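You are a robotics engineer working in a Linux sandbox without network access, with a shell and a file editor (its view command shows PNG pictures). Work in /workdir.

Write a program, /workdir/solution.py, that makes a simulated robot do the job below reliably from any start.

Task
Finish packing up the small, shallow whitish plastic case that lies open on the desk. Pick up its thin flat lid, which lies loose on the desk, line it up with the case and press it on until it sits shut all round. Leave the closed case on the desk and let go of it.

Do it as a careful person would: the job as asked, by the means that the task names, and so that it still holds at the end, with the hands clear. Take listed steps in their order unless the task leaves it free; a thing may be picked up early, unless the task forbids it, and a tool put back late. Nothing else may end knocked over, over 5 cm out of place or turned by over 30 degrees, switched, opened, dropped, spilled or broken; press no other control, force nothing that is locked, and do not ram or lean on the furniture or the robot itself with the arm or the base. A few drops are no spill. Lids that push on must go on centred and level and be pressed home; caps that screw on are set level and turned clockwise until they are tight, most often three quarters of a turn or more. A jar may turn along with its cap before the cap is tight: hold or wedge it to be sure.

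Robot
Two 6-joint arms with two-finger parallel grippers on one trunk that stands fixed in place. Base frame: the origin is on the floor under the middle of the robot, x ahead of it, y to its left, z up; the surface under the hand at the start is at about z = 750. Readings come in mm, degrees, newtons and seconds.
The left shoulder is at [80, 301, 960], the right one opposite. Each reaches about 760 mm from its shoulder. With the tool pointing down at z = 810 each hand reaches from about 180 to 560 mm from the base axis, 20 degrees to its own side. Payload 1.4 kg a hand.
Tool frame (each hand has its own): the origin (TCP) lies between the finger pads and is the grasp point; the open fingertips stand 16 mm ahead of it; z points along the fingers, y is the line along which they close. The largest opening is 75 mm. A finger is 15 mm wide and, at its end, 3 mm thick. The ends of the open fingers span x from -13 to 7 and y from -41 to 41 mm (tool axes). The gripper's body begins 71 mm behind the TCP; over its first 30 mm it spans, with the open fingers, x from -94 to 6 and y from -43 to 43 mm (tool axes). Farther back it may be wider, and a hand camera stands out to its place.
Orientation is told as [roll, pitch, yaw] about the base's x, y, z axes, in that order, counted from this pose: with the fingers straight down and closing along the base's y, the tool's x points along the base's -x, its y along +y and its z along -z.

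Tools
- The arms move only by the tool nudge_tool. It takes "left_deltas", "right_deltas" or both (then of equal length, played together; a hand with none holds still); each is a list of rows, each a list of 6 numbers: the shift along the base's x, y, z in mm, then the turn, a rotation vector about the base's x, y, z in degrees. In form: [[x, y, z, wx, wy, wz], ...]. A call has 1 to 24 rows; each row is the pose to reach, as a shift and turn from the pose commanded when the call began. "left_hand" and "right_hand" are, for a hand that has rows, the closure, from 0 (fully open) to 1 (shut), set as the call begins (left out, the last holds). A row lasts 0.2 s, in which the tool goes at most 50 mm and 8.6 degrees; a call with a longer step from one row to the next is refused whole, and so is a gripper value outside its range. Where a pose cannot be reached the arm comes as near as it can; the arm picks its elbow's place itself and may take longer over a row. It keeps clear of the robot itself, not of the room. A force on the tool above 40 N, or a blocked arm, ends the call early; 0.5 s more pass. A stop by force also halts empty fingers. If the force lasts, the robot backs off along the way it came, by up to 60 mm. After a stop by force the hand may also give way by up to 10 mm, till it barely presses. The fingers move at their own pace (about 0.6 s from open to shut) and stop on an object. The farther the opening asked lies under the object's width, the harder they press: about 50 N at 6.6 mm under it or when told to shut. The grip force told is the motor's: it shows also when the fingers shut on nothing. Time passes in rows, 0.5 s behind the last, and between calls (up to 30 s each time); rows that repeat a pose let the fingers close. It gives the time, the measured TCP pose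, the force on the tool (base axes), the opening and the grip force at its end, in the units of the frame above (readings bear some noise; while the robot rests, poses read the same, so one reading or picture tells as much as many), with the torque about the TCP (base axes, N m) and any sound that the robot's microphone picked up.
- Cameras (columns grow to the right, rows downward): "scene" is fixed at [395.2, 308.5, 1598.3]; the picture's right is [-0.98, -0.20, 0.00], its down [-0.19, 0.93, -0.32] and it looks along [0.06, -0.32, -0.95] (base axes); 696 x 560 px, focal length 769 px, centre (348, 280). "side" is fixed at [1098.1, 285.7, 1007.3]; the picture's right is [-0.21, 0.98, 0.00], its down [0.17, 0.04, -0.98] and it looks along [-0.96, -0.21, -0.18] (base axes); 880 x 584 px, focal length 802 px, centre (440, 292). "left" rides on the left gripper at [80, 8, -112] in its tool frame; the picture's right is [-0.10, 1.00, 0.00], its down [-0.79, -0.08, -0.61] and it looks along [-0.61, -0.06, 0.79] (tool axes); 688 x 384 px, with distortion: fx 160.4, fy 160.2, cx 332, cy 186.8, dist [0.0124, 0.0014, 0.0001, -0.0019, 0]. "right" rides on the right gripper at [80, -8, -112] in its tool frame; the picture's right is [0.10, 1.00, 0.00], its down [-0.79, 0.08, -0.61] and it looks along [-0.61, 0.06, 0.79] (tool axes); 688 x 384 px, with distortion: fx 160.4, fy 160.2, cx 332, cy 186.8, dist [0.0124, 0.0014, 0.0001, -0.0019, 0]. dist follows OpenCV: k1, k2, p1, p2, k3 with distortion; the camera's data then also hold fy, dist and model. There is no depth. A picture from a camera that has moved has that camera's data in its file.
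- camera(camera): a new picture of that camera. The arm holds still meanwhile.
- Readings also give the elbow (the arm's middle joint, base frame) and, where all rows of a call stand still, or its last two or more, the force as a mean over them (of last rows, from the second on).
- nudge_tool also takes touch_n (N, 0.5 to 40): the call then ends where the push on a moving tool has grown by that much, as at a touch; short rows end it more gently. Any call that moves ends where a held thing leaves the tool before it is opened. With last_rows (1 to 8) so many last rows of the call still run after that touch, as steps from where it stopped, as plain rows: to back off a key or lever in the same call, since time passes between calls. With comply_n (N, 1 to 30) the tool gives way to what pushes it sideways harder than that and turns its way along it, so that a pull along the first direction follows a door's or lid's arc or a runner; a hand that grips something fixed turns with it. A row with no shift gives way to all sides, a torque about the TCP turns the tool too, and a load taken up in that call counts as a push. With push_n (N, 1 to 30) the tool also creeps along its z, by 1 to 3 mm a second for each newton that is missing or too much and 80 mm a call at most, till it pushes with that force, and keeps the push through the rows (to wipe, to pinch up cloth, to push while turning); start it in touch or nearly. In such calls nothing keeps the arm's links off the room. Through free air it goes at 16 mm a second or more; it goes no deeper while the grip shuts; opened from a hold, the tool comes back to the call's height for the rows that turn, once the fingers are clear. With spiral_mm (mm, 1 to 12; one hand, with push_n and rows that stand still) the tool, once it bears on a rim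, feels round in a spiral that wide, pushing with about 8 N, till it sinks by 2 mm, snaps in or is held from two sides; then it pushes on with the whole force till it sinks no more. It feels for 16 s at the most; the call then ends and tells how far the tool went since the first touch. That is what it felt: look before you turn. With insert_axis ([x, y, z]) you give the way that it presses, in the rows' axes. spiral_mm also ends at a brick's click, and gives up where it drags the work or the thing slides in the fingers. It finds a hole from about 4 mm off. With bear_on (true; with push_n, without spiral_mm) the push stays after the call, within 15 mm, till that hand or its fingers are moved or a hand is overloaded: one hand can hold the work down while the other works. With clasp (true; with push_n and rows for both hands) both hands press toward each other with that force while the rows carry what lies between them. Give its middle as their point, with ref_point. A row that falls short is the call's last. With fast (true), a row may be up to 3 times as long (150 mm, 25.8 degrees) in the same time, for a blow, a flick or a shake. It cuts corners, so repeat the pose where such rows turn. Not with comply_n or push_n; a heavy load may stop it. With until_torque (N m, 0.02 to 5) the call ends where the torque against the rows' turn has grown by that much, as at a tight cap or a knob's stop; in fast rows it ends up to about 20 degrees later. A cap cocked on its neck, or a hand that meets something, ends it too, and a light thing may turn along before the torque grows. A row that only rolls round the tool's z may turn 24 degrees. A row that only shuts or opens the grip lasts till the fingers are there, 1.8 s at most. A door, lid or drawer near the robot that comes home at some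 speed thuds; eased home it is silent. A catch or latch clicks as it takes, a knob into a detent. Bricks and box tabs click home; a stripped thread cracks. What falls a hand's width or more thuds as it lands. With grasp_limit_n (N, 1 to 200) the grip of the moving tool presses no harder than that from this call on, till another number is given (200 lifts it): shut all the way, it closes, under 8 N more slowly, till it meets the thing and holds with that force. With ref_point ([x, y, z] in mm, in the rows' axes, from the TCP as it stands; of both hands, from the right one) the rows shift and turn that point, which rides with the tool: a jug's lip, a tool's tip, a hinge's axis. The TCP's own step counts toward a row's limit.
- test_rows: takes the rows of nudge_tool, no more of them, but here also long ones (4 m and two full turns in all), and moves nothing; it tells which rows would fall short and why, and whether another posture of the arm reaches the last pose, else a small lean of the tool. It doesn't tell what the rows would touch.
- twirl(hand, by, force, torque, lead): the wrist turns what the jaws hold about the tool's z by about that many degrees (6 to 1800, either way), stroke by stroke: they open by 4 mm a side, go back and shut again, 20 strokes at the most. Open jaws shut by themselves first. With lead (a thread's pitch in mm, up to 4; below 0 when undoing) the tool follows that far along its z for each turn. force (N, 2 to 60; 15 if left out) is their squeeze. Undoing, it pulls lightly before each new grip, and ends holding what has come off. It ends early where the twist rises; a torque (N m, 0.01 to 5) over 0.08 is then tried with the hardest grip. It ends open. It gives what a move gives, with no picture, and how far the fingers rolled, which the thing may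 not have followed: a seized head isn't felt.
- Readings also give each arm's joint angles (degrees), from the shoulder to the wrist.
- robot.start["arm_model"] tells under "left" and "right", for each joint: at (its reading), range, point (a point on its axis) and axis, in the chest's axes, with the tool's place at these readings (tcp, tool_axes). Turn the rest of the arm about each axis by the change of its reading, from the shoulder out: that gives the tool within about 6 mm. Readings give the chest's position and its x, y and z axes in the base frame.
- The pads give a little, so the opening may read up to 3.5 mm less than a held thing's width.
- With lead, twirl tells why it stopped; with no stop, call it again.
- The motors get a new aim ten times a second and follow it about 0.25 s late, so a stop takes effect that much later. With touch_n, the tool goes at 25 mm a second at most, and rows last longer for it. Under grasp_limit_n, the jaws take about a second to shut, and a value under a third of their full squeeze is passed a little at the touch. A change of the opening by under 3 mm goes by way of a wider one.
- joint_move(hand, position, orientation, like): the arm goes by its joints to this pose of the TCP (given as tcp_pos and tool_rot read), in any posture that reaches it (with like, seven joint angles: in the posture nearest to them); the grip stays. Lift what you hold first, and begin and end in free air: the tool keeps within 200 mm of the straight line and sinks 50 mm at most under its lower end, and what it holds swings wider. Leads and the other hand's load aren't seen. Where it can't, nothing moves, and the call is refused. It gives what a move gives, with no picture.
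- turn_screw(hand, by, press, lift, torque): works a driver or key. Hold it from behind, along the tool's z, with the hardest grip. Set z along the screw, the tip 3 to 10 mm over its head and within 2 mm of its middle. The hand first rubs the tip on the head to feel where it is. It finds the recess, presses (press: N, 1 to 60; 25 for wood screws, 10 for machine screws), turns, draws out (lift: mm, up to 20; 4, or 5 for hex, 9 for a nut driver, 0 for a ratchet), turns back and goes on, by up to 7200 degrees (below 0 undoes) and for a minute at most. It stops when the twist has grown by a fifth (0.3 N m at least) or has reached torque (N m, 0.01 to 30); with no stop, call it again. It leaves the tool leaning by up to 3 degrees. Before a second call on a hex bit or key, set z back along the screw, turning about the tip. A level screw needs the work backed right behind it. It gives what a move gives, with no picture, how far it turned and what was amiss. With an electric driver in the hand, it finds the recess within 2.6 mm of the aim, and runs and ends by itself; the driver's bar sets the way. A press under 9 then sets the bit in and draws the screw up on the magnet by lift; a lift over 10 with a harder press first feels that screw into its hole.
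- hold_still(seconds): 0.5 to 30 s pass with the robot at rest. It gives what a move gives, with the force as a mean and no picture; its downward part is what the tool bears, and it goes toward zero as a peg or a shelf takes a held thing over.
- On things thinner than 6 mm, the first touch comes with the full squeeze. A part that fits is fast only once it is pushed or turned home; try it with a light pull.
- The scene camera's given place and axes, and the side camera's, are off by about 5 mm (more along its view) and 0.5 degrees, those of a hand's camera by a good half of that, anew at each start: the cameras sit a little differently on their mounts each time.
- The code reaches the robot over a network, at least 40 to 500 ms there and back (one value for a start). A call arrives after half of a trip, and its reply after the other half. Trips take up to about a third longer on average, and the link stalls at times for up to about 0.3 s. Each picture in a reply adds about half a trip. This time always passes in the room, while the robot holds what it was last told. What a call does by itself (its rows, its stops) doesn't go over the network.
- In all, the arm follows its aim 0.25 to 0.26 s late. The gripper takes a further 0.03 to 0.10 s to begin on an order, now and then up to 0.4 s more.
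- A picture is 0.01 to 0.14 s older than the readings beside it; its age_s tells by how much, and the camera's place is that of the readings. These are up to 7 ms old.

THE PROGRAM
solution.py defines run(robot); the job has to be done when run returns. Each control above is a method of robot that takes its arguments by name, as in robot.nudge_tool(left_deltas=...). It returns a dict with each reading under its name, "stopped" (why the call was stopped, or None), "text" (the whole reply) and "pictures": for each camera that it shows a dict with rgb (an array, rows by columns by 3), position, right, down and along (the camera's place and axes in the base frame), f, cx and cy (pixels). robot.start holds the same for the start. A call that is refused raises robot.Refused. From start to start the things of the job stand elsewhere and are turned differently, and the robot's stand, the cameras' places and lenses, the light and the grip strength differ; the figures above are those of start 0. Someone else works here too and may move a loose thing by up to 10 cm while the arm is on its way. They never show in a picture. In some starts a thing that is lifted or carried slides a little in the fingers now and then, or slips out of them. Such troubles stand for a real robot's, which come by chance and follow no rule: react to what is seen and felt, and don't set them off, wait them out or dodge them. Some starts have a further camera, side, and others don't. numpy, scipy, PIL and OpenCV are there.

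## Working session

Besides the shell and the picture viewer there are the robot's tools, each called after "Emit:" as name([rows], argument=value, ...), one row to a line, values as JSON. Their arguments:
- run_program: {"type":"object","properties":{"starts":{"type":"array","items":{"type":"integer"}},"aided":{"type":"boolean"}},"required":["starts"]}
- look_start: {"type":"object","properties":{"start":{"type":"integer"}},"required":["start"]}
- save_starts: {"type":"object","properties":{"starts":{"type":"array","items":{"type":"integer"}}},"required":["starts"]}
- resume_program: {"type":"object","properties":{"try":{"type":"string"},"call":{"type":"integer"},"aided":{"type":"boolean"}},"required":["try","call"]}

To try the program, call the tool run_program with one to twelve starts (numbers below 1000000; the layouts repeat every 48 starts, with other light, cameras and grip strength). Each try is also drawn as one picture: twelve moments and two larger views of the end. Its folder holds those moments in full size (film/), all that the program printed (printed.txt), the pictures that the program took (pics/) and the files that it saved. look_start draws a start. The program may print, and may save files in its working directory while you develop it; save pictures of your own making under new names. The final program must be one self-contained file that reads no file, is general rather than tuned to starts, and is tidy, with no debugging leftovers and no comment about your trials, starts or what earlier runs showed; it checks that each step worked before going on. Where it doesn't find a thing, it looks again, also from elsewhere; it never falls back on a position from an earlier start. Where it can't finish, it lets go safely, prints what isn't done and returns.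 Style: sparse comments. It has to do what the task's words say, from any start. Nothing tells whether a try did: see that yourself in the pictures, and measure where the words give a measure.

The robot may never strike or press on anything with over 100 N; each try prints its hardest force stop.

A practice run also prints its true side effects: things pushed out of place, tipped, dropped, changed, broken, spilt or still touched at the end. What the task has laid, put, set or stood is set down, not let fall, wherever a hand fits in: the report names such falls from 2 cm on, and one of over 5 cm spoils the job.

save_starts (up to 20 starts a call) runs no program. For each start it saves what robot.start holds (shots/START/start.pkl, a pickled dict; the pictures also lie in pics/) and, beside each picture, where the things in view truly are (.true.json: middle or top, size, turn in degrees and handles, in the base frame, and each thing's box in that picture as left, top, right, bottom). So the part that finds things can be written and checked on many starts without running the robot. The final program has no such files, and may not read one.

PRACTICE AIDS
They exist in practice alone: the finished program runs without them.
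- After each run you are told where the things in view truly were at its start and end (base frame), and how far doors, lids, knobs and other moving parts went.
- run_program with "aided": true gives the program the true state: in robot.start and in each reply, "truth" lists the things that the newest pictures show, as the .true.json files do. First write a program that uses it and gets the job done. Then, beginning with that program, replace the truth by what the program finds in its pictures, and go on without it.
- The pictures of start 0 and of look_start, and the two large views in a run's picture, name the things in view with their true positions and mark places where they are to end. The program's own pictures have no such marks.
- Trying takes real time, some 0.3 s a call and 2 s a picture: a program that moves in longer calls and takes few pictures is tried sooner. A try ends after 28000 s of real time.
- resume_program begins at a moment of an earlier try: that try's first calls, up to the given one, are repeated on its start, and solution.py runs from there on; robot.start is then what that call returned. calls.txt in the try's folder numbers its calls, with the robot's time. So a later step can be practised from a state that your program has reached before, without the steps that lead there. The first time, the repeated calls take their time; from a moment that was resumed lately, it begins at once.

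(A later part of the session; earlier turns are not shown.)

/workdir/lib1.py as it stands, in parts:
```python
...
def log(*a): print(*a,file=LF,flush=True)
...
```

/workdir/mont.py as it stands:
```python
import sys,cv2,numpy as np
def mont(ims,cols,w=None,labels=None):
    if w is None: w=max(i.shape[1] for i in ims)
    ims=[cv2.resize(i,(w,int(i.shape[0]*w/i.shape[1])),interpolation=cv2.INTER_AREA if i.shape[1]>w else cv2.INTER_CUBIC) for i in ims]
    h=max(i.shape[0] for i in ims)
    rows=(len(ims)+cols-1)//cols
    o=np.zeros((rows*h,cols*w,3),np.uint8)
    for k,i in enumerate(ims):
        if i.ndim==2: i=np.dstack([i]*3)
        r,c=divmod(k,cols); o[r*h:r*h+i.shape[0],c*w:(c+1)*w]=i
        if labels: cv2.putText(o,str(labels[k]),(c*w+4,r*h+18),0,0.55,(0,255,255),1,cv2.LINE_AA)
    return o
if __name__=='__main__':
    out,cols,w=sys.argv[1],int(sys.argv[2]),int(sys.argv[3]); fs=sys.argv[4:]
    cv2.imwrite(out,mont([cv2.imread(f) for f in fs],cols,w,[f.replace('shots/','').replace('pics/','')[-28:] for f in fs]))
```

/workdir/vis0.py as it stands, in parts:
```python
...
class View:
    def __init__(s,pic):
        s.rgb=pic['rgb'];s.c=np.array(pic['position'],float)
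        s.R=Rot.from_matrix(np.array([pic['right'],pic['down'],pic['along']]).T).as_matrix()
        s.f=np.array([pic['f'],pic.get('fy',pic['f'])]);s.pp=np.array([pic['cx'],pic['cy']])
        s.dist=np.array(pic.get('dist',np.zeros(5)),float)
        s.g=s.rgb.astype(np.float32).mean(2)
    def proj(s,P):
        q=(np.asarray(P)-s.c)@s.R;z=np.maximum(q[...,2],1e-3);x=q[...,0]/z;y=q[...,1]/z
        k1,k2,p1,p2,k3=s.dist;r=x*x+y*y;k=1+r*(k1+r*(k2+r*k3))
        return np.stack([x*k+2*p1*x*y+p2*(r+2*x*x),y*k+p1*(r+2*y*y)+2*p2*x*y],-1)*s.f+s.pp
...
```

View /workdir/v/c.png

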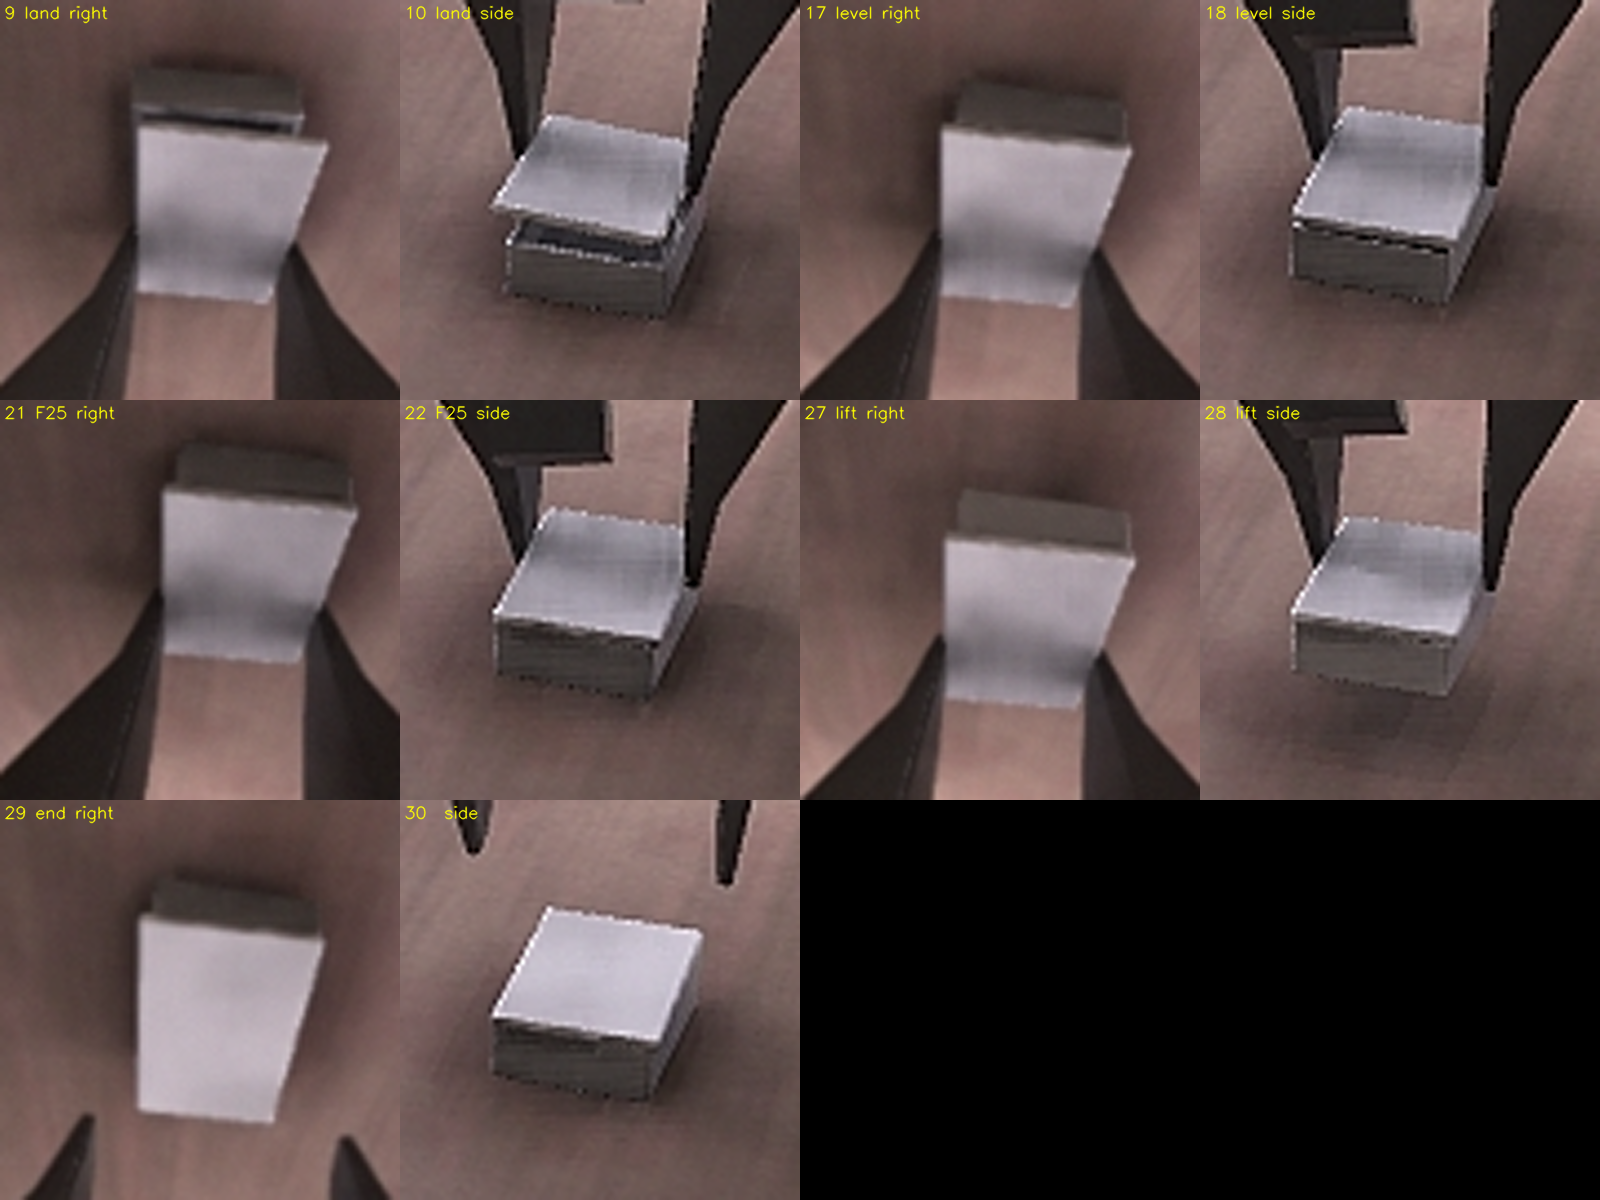

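```bash
cd /workdir
python3 - <<'EOF'
import pickle,cv2,numpy as np
from vis0 import *
from mont import mont
L=pickle.load(open('runs/007_start0/log.pkl','rb'))
ims=[];lab=[]
for i,(tag,cam,p,Rm,o) in enumerate(L):
    if cam=='side':
        v=View(o['pictures'][cam]);c=[t for t in o['truth'] if 'lid' in t['name']][0];print(i,c);c=c['centre'];u=v.proj(np.array(c));r=int(v.f[0]*42/((c-v.c)@v.R[:,2]))
        im=cv2.getRectSubPix(np.ascontiguousarray(v.rgb[...,::-1]),(2*r,2*r),tuple(map(float,u.round()+.5)));ims.append((255*(im/255.)**.6).astype(np.uint8));lab.append(f'{i} {tag} {cam}')
cv2.imwrite('v/c.png',mont(ims,3,520,lab))
EOF
```

```text
5 {'name': 'plastic case lid', 'centre': [510.0, -15.0, 752.0], 'size': [60.0, 36.0, 5.0], 'yaw': -135.0, 'tilt': 0, 'foot_top_z': [750.0, 755.0]}
7 {'name': 'plastic case lid', 'centre': [503.0, -20.0, 781.0], 'size': [60.0, 36.0, 5.0], 'yaw': -135.0, 'tilt': 3, 'foot_top_z': [777.0, 785.0]}
8 {'name': 'plastic case lid', 'centre': [720.0, 11.0, 961.0], 'size': [60.0, 36.0, 5.0], 'yaw': -152.0, 'tilt': 79, 'foot_top_z': [930.0, 991.0]}
10 {'name': 'plastic case lid', 'centre': [727.0, 6.0, 967.0], 'size': [60.0, 36.0, 5.0], 'yaw': -148.0, 'tilt': 45, 'foot_top_z': [943.0, 991.0]}
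12 {'name': 'plastic case lid', 'centre': [718.0, 5.0, 936.0], 'size': [60.0, 36.0, 5.0], 'yaw': -60.0, 'tilt': 57, 'foot_top_z': [917.0, 954.0]}
```

View /workdir/v/c.png

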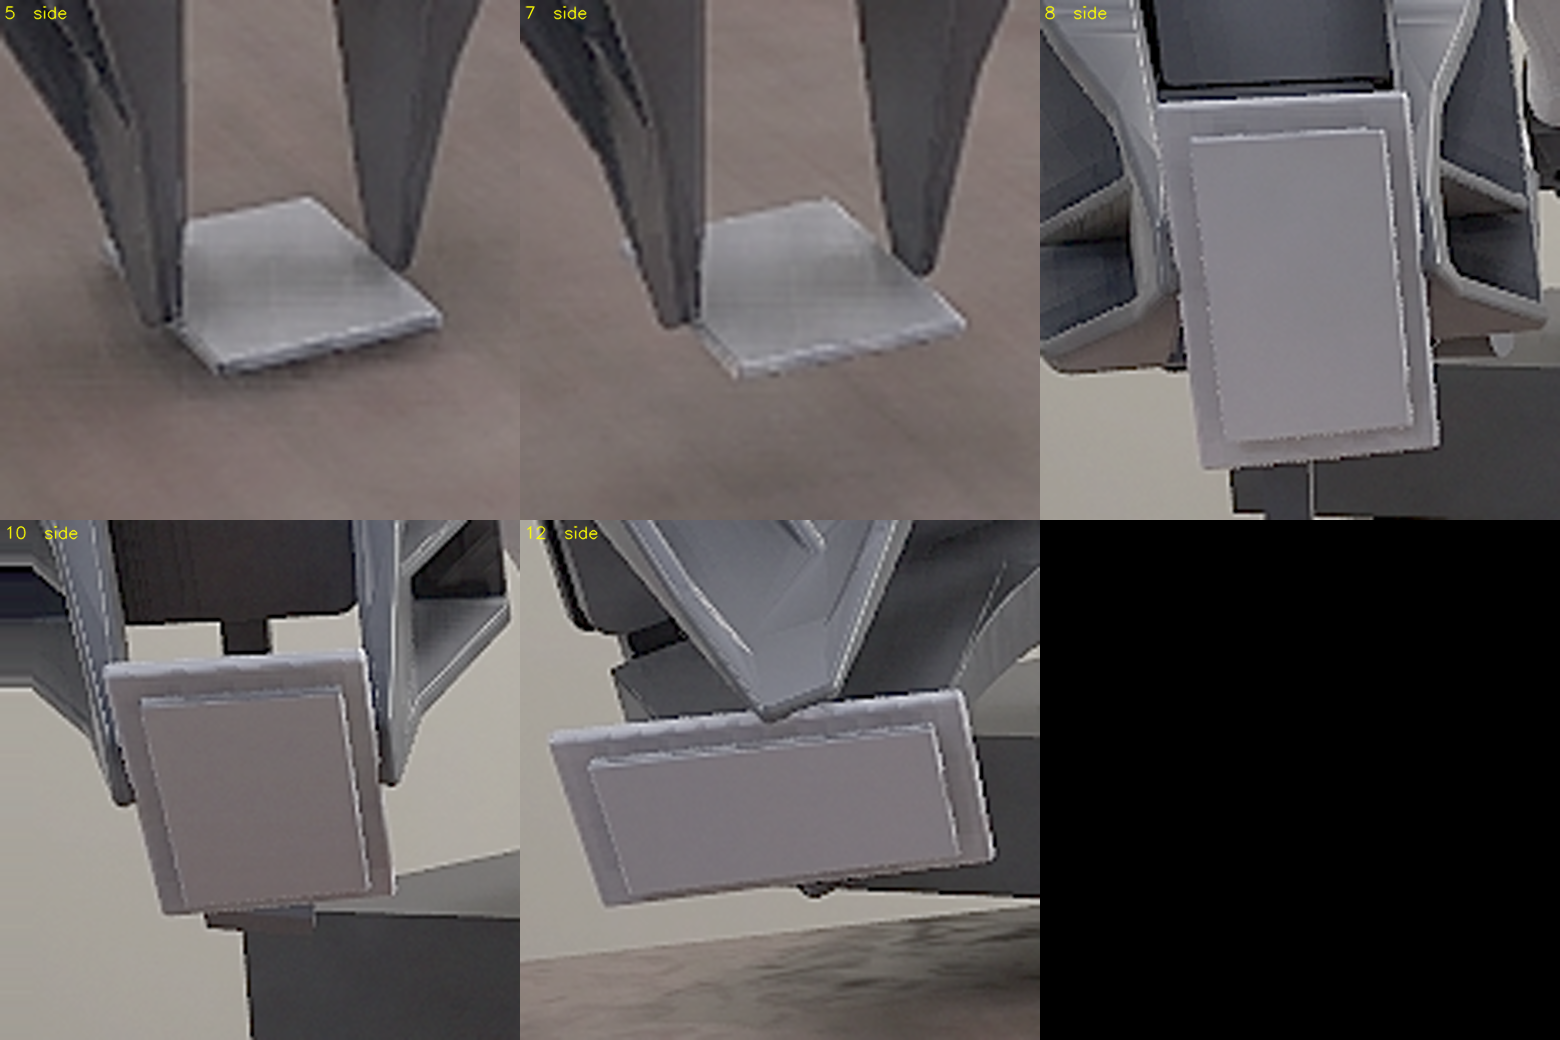

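```bash
cd /workdir
python3 - <<'EOF'
import pickle,numpy as np
np.set_printoptions(precision=2,suppress=True,linewidth=200)
d=pickle.load(open('shots/0/start.pkl','rb'))
print(d.keys());m=d['arm_model']['left']
for k,v in m.items():print(k,np.array(v))
R=pickle.load(open('runs/012_start11/rec.pkl','rb'))
for r in R:
    for l in r[3]['text'].split('\n'):
        if 'reach' in l: print(r[3]['time'],l)
EOF
cat > p1.py <<'EOF'
"""Closes the small plastic case: picks up the lid, leads it in corner first and presses it home."""
from collections import namedtuple

import cv2
import numpy as np
from scipy.ndimage import map_coordinates
from scipy.optimize import least_squares
from scipy.spatial.transform import Rotation
from scipy.special import ndtr

# Lengths are in mm, angles in degrees. A thing's pose is that of the middle of its top, x along its length.
Shape = namedtuple("Shape", "name length width height wall")
LID = Shape("lid", 60.0, 36.0, 5.0, 0.0)
CASE = Shape("case", 56.0, 34.0, 12.0, 2.0)
PLUG_DEPTH = 1.5
DESK = 750.0
UP = np.array([0.0, 0.0, 1.0])


class Setback(Exception):
    """A step did not work; the scene has to be looked at anew."""


# ---------------------------------------------------------------- geometry

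def pose(p=(0, 0, 0), w=(0, 0, 0)):
    p, w = np.broadcast_arrays(np.asarray(p, float), np.asarray(w, float))
    T = np.zeros(p.shape[:-1] + (4, 4))
    T[..., :3, :3] = Rotation.from_rotvec(np.radians(w).reshape(-1, 3)).as_matrix().reshape(p.shape + (3,))
    T[..., :3, 3] = p
    T[..., 3, 3] = 1
    return T


def vec(*parts):
    return np.stack(np.broadcast_arrays(*parts), -1).astype(float)


def grid(*axes):
    return vec(*np.meshgrid(*axes, indexing="ij")).reshape(-1, len(axes))


def place(T):
    return T[..., :3, 3]


def turn(T):
    R = T[..., :3, :3]
    return np.degrees(Rotation.from_matrix(R.reshape(-1, 3, 3)).as_rotvec()).reshape(R.shape[:-1])


def heading(T):
    return np.degrees(np.arctan2(T[..., 1, 0], T[..., 0, 0]))


def wrap(angle, period=360):
    return (angle + period / 2) % period - period / 2


def apply(T, points):
    return points @ np.swapaxes(T[..., :3, :3], -1, -2) + T[..., None, :3, 3]


def between(A, B):
    """Shift and rotation vector, in the base's axes, that lead from A to B."""
    return np.concatenate([place(B) - place(A), turn(B @ np.linalg.inv(A))], -1)


def moved(T, step):
    step = np.asarray(step, float)
    out = pose(w=step[..., 3:]) @ T
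    out[..., :3, 3] = place(T) + step[..., :3]
    return out


def raised(T, height):
    return pose(vec(0, 0, height)) @ T


def lying(shape, x, y, yaw):
    return pose(vec(x, y, DESK + shape.height), vec(0, 0, yaw))


def slope(T):
    return np.degrees(np.arccos(np.clip(T[..., 2, 2], -1, 1)))


def corners(shape, margin=0.0):
    x, y = shape.length / 2 + margin, shape.width / 2 + margin
    return grid([-x, x], [-y, y], [0, -shape.height])


def outline(shape, step):
    """Points round the top (along the middle of the rim, if there is one), their normals and sides."""
    points, normals, sides = [], [], []
    for side, normal in enumerate(vec([1, -1, 0, 0], [0, 0, 1, -1], 0)):
        half, run = (shape.length, shape.width) if side < 2 else (shape.width, shape.length)
        count = int((run - 2 * shape.wall - 3) // step)
        for s in (np.arange(count) - (count - 1) / 2) * step:
            points.append(normal * (half - shape.wall) / 2 + np.cross(UP, normal) * s)
            normals.append(normal)
            sides.append(side)
    return np.array(points), np.array(normals), np.array(sides)


# ---------------------------------------------------------------- vision

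def contrast(shape, inside, middle, outside):
    """About 1 on a bright rim, or on the edge of a bright plate, and 0 or less elsewhere."""
    bright, dark = (middle, np.maximum(inside, outside)) if shape.wall else (inside, outside)
    return np.tanh((bright - dark) / (0.06 * (bright + dark) + 3))


class View:
    def __init__(self, picture, correction=np.eye(4)):
        self.rgb = picture["rgb"].astype(np.float32)
        self.white = np.maximum(1.3 * self.rgb[..., 2] - 0.3 * self.rgb[..., 0], 0)
        self.soft = cv2.GaussianBlur(self.white, (0, 0), 0.6)
        axes = np.array([picture["right"], picture["down"], picture["along"]]).T
        self.pose = correction @ pose(picture["position"], turn(axes))
        self.focal = np.array([picture["f"], picture.get("fy", picture["f"])])
        self.centre = np.array([picture["cx"], picture["cy"]])
        self.dist = picture.get("dist", np.zeros(5))

    def project(self, points):
        q = (points - place(self.pose)) @ self.pose[:3, :3]
        x, y = (np.clip(q[..., i] / np.maximum(q[..., 2], 1e-3), -5, 5) for i in (0, 1))
        k1, k2, p1, p2, k3 = self.dist
        r = x * x + y * y
        k = 1 + r * (k1 + r * (k2 + r * k3))
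        return self.centre + self.focal * vec(x * k + 2 * p1 * x * y + p2 * (r + 2 * x * x),
                                              y * k + p1 * (r + 2 * y * y) + 2 * p2 * x * y)

    def sample(self, points, image=None):
        uv = self.project(points).astype(np.float32)
        return cv2.remap(self.soft if image is None else image, uv[..., 0], uv[..., 1], cv2.INTER_LINEAR)

    def uncovered(self, points, cover):
        if cover is None:
            return np.ones(len(points), bool)
        hull = cv2.convexHull(self.project(cover).astype(np.float32))
        return np.array([cv2.pointPolygonTest(hull, (u, v), True) < -3 for u, v in self.project(points).tolist()])

    def score(self, shape, poses, cover=None):
        """How well each pose's outline shows in the picture, from 0 to 1."""
        points, normals, _ = outline(shape, 4)
        poses = poses.reshape(-1, 4, 4)
        seen = self.uncovered(apply(poses[len(poses) // 2], points), cover)
        if seen.sum() < 6:
            return np.zeros(len(poses))
        reach = 3 if shape.wall else 2
        bands = (self.sample(apply(poses, points[seen] + k * reach * normals[seen])) for k in (-1, 0, 1))
        return contrast(shape, *bands).mean(1)

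    def sweep(self, shape, middle, radius, top=None, yaws=np.arange(0, 180, 5), count=3):
        """The likeliest level poses of the shape within radius of middle."""
        top = DESK + shape.height if top is None else top
        half = int(radius + shape.length)
        span = np.arange(-half, half + 1.0)
        plan = self.sample(vec(middle[0] + span, middle[1] + span[:, None], top), self.white)
        beyond = np.hypot(span, span[:, None]) > radius
        reach = 3 if shape.wall else 2
        found = []
        for yaw in yaws:
            M = cv2.getRotationMatrix2D((half, half), float(yaw), 1)
            turned = cv2.warpAffine(plan, M, plan.shape)
            sides = []
            for axis, size, run in ((1, shape.length, shape.width), (0, shape.width, shape.length)):
                along, across = np.ones((int(run) - 7, 1), np.uint8), np.ones((1, 3), np.uint8)
                if axis == 0:
                    along, across = along.T, across.T
                image = cv2.blur(turned, across.shape)
                for sign in (1, -1):
                    edge = contrast(shape, np.roll(image, sign * reach, axis), image, np.roll(image, -sign * reach, axis))
                    edge = cv2.dilate(cv2.blur(edge, along.shape[::-1]), across)
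                    sides.append(np.roll(edge, -sign * int((size - shape.wall) / 2), axis))
            merit = (np.mean(sides, 0) + np.min(sides, 0)) / 2
            merit[beyond] = -1
            for _ in range(count):
                _, best, _, (u, v) = cv2.minMaxLoc(merit)
                cv2.circle(merit, (u, v), 20, -1, -1)
                x, y, _ = place(pose(w=UP * yaw) @ pose([u - half, v - half, 0]))
                found.append((best, pose([middle[0] + x, middle[1] + y, top], UP * yaw)))
        kept = []
        for merit, T in sorted(found, key=lambda f: -f[0]):
            if all(np.linalg.norm(place(T) - place(K)) > 20 for _, K in kept):
                kept.append((merit, T))
        return kept[:count]

    def edges(self, shape, T, points, normals, reach):
        """Where the outline really runs near the points: pixels, unit normals and weights."""
        uv = self.project(apply(T, points))
        along = self.project(apply(T, points + np.cross(UP, normals))) - uv
        across = along[:, ::-1] * [1, -1] / np.linalg.norm(along, axis=1, keepdims=True)
        scale = ((self.project(apply(T, points + normals)) - uv) * across).sum(1)
        across *= np.sign(scale)[:, None]
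        offsets = np.arange(-reach - 3, reach + 3.01, 0.1)
        at = (uv[:, None, None] + offsets[:, None, None] * across[:, None, None]
              + np.linspace(-1.5, 1.5, 4)[:, None] * along[:, None, None])
        profiles = map_coordinates(self.white, [at[..., 1], at[..., 0]], order=3, mode="nearest").mean(2)
        windows = np.lib.stride_tricks.sliding_window_view(profiles, 61, axis=1)
        d = np.linspace(-3, 3, 61)
        shifts, weights = [], []
        for window, px in zip(windows, np.abs(scale)):
            if shape.wall:
                a, b = ndtr((d + px * shape.wall / 2) / 0.8), ndtr((d - px * shape.wall / 2) / 0.8)
                basis = vec(1 - a, a - b, b)
                levels = window @ np.linalg.pinv(basis).T
                first = max(0, (window @ (a - b - (a - b).mean())).argmax() - 10)
                best = first + ((window - levels @ basis.T) ** 2).sum(1)[first:first + 21].argmin()
                levels = levels[best]
            else:
                best = (window[:, 25] - window[:, 35]).argmax()
                levels = window[best, [15, 30, 45]]
            shifts.append(offsets[best + 30])
            weights.append(np.clip(contrast(shape, *np.maximum(levels, 0)), 0, 1))
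        return uv + np.array(shifts)[:, None] * across, across, np.array(weights)

    def fit(self, shape, start, spread, prior=None, cover=None, reaches=(3, 2, 1.5, 1)):
        """Refines a pose; spread tells how far it may lie from the prior, in the thing's own axes."""
        prior = start if prior is None else prior
        every, outward, _ = outline(shape, 4)
        offset = np.linalg.inv(prior) @ start
        x = np.r_[place(offset), turn(offset)]
        for reach in reaches:
            T = prior @ pose(x[:3], x[3:])
            seen = self.uncovered(apply(T, every), cover)
            if seen.sum() < 6:
                return T, 0.0
            pixels, across, weights = self.edges(shape, T, every[seen], outward[seen], reach)

            def misfit(x):
                error = self.project(apply(prior @ pose(x[:3], x[3:]), every[seen])) - pixels
                return (error * across).sum(1)

            x = least_squares(lambda x: np.r_[misfit(x) * weights, 0.3 * x / spread], x,
                              loss="soft_l1", f_scale=0.3).x
        return prior @ pose(x[:3], x[3:]), float(np.mean(weights * (np.abs(misfit(x)) < 0.7)))
EOF
cat > t1.py <<'EOF'
import pickle,json,sys,time
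from p1 import *
np.set_printoptions(precision=2,suppress=True,linewidth=200)
for s in range(38):
    d=pickle.load(open(f'shots/{s}/start.pkl','rb'));v=View(d['pictures']['scene'])
    th={t['name']:t for t in json.load(open(f'shots/{s}/pics/000_scene.true.json'))['things']}
    o=f'{s:2d}';t0=time.time()
    for sh,n in ((LID,'plastic case lid'),(CASE,'small plastic case')):
        c=v.sweep(sh,(560,50),330)
        o+=' | '
        for m,T in c:
            tag='?'
            for k,t in th.items():
                if np.hypot(*(place(T)[:2]-t['centre'][:2]))<22 and 'case' in k: tag=('L' if 'lid' in k else 'C')+f"({np.hypot(*(place(T)[:2]-t['centre'][:2])):.0f},{wrap(heading(T)-t['yaw'],180):.0f})"
            o+=f' {m:.2f}{tag}'
        if n not in th:o+=' HIDDEN'
    print(o,f'{time.time()-t0:.1f}s')
EOF
python3 t1.py
```

```text
dict_keys(['stopped', 'text', 'time', 'left_tcp_pos', 'left_tool_rot', 'left_force', 'left_ft_torque', 'left_opening', 'left_grip_force', 'left_joint angles', 'left_elbow', 'right_tcp_pos', 'right_tool_rot', 'right_force', 'right_ft_torque', 'right_opening', 'right_grip_force', 'right_joint angles', 'right_elbow', 'chest position', 'chest axes', 'pictures', 'arm_model'])
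at [-3.57 25.66  0.   87.08 67.24 89.97 -4.07]
range [[-148.  173.]
 [ -88.  118.]
 [   0.    0.]
 [   2.  175.]
 [ -88.   88.]
 [   2.  178.]
 [-118.  118.]]
point [[ 60.  300.  -40.9]
 [ 80.  301.2   0. ]
 [ 80.  301.2   0. ]
 [194.  308.3 238. ]
 [442.7 323.9 198.6]
 [482.2 326.4 124.7]
 [442.8 323.9  89.3]]
axis [[ 0.    0.   -1.  ]
 [-0.06  1.    0.  ]
 [ 0.    0.    0.  ]
 [-0.06  1.    0.  ]
 [-0.06  1.    0.  ]
 [ 1.    0.06  0.  ]
 [-0.    0.    1.  ]]
slides [False False False False False False False]
tcp [398.8 324.2 -41.7]
tool_axes [[-1.    0.01 -0.  ]
 [ 0.01  1.   -0.  ]
 [ 0.   -0.   -1.  ]]
26.7 right hand out of reach, approached as far as the arm can: row 3 (row 3: the arm can't take that pose from this posture; short by 4.0 mm and 0.0 degrees)
 0 |  1.00L(11,0) 1.00C(14,-2) 0.58? |  0.89C(14,-2) 0.16? 0.13? 6.2s
 1 |  1.00L(8,0) 1.00C(7,-1) 0.79? |  0.87C(7,-1) 0.18? 0.15? 5.7s
 2 |  1.00L(4,0) 0.98C(8,0) 0.54? |  0.74C(6,0) 0.13L(4,0) 0.13? 5.5s
 3 |  1.00L(8,0) 0.99C(13,2) 0.59? |  0.87C(10,2) 0.28? 0.20? 5.9s
 4 |  1.00C(4,1) 0.67L(9,0) 0.60? |  0.79C(5,1) 0.15? 0.13? 7.3s
 5 |  1.00C(11,2) 0.57? 0.55? |  0.82C(9,2) 0.24? 0.21? 6.5s
 6 |  1.00L(3,0) 1.00C(5,-1) 0.54? |  0.84C(3,-1) 0.30? 0.21L(6,0) 5.6s
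 7 |  1.00L(7,0) 1.00C(7,-1) 0.59? |  0.89C(7,-1) 0.17? 0.15C(14,-1) 5.2s
 8 |  1.00L(10,0) 1.00C(17,1) 0.67? |  0.86C(14,1) 0.18? 0.18? 5.5s
 9 |  0.99C(4,1) 0.62L(3,5) 0.55? |  0.79C(3,1) 0.18? 0.14L(3,0) 5.4s
10 |  1.00L(4,0) 1.00C(2,1) 0.48? |  0.84C(5,1) 0.15? 0.13? 8.1s
11 |  1.00L(3,0) 1.00C(2,0) 0.74? |  0.94C(2,0) 0.14? 0.14? 7.4s
12 |  1.00L(5,0) 0.96C(8,2) 0.67? |  0.52C(8,-3) 0.18? 0.18? 6.8s
13 |  1.00L(7,0) 1.00C(5,0) 0.44? |  0.64C(5,0) 0.10L(7,0) 0.10? 6.4s
14 |  1.00L(9,0) 1.00C(9,-1) 0.57? |  0.82C(11,-1) 0.19? 0.14? 5.5s
15 |  1.00L(1,0) 1.00C(7,1) 0.55? |  0.74C(3,1) 0.19? 0.18? 6.8s
16 |  1.00L(4,0) 0.98C(2,3) 0.56? |  0.57C(4,-2) 0.13L(8,0) 0.12? 6.4s
17 |  1.00L(10,0) 1.00C(9,0) 0.45? |  0.99C(9,0) 0.20L(7,0) 0.18? 6.1s
18 |  1.00L(8,0) 1.00C(9,0) 0.55? |  0.92C(9,0) 0.27? 0.21? 5.8s
19 |  1.00L(8,0) 1.00C(5,0) 0.73? |  0.92C(5,0) 0.19? 0.17L(14,0) 6.7s
20 |  1.00L(1,0) 0.99C(3,0) 0.49? |  0.74C(2,0) 0.32L(1,0) 0.24? 6.6s
21 |  1.00L(11,0) 1.00C(15,-3) 0.78? |  0.94C(12,-3) 0.29L(12,0) 0.23? 7.7s
22 |  1.00L(7,0) 1.00C(9,1) 0.43? |  0.98C(9,1) 0.20? 0.17? 8.9s
23 |  1.00L(7,0) 1.00C(5,-1) 0.62? |  0.87C(6,-1) 0.14? 0.14? 9.0s
24 |  1.00L(8,0) 1.00C(10,2) 0.46? |  0.86C(7,2) 0.21? 0.18? 9.7s
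25 |  1.00L(1,0) 1.00C(3,-1) 0.60? |  0.88C(3,-1) 0.15? 0.13? 8.8s
26 |  1.00L(5,0) 0.99C(4,-3) 0.57? |  0.62C(7,-3) 0.19L(8,0) 0.18? 8.7s
27 |  0.79? 0.77? 0.75? |  0.28C(3,1) 0.23? 0.16? 7.8s
28 |  1.00L(7,0) 1.00C(6,-2) 0.54? |  0.64C(7,-2) 0.17? 0.13? 9.1s
29 |  1.00L(7,0) 1.00C(11,1) 0.52? |  0.97C(11,1) 0.15? 0.15? 8.1s
30 |  1.00L(10,0) 1.00C(14,-1) 0.57? |  0.92C(10,-1) 0.24? 0.21? 7.6s
31 |  1.00L(2,0) 1.00C(5,0) 0.58? |  0.92C(3,0) 0.22L(6,0) 0.18? 8.4s
32 |  1.00L(5,0) 0.99C(5,2) 0.53? |  0.89C(5,2) 0.26? 0.20L(7,0) 7.2s
33 |  1.00L(7,0) 1.00C(2,-1) 0.63? |  0.94C(4,-1) 0.17? 0.15L(8,0) 6.8s
34 |  1.00L(7,0) 0.99C(12,1) 0.59? |  0.89C(13,1) 0.15? 0.15C(11,1) 7.2s
35 |  1.00L(2,0) 1.00C(6,-2) 0.68? |  0.86C(4,-2) 0.16L(3,0) 0.15? 8.6s
36 |  1.00L(5,0) 1.00C(8,0) 0.56? |  0.98C(7,0) 0.18L(4,0) 0.14? 7.5s
37 |  1.00L(5,0) 1.00C(5,2) 0.52? |  0.82C(5,2) 0.13? 0.13? 7.1s
```

```bash
cd /workdir && cat > t2.py <<'EOF'
import pickle,json,sys,time
from p1 import *
from mont import mont
ims=[]
SS=[0,3,8,12,14,16,21,22,26,28,33,36]
for s in SS:
    d=pickle.load(open(f'shots/{s}/start.pkl','rb'));v=View(d['pictures']['scene'])
    th={t['name']:t for t in json.load(open(f'shots/{s}/pics/000_scene.true.json'))['things']}
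    things=[np.array(th[n]['centre'][:2]) for n in th if 'case' in n]
    xs,ys=np.arange(200,850,2.),np.arange(-400,400,2.)
    P=vec(xs[:,None],ys,DESK)
    rgb=v.sample(P,v.rgb);L=np.log(cv2.GaussianBlur(rgb,(0,0),2)+8)
    f=vec(L[...,0]-L[...,2],L[...,1]-(L[...,0]+L[...,2])/2,L.mean(2))
    dist=np.min([np.linalg.norm(P[...,:2]-t,axis=-1) for t in things],0)
    ref=np.median(f[(dist>45)&(dist<70)],0)
    e=(f-ref)
    free=(np.abs(e)<[.11,.035,.6]).all(-1)
    im=np.clip(rgb[...,::-1]*1.2,0,255).astype(np.uint8).copy()
    cs,_=cv2.findContours(free.astype(np.uint8),cv2.RETR_LIST,cv2.CHAIN_APPROX_NONE);cv2.drawContours(im,cs,-1,(0,255,0),1)
    ims.append(im[::-1,::-1])
cv2.imwrite('v/c.png',mont(ims,4,400,SS))
EOF
python3 t2.py
```

```text
(no output)
```

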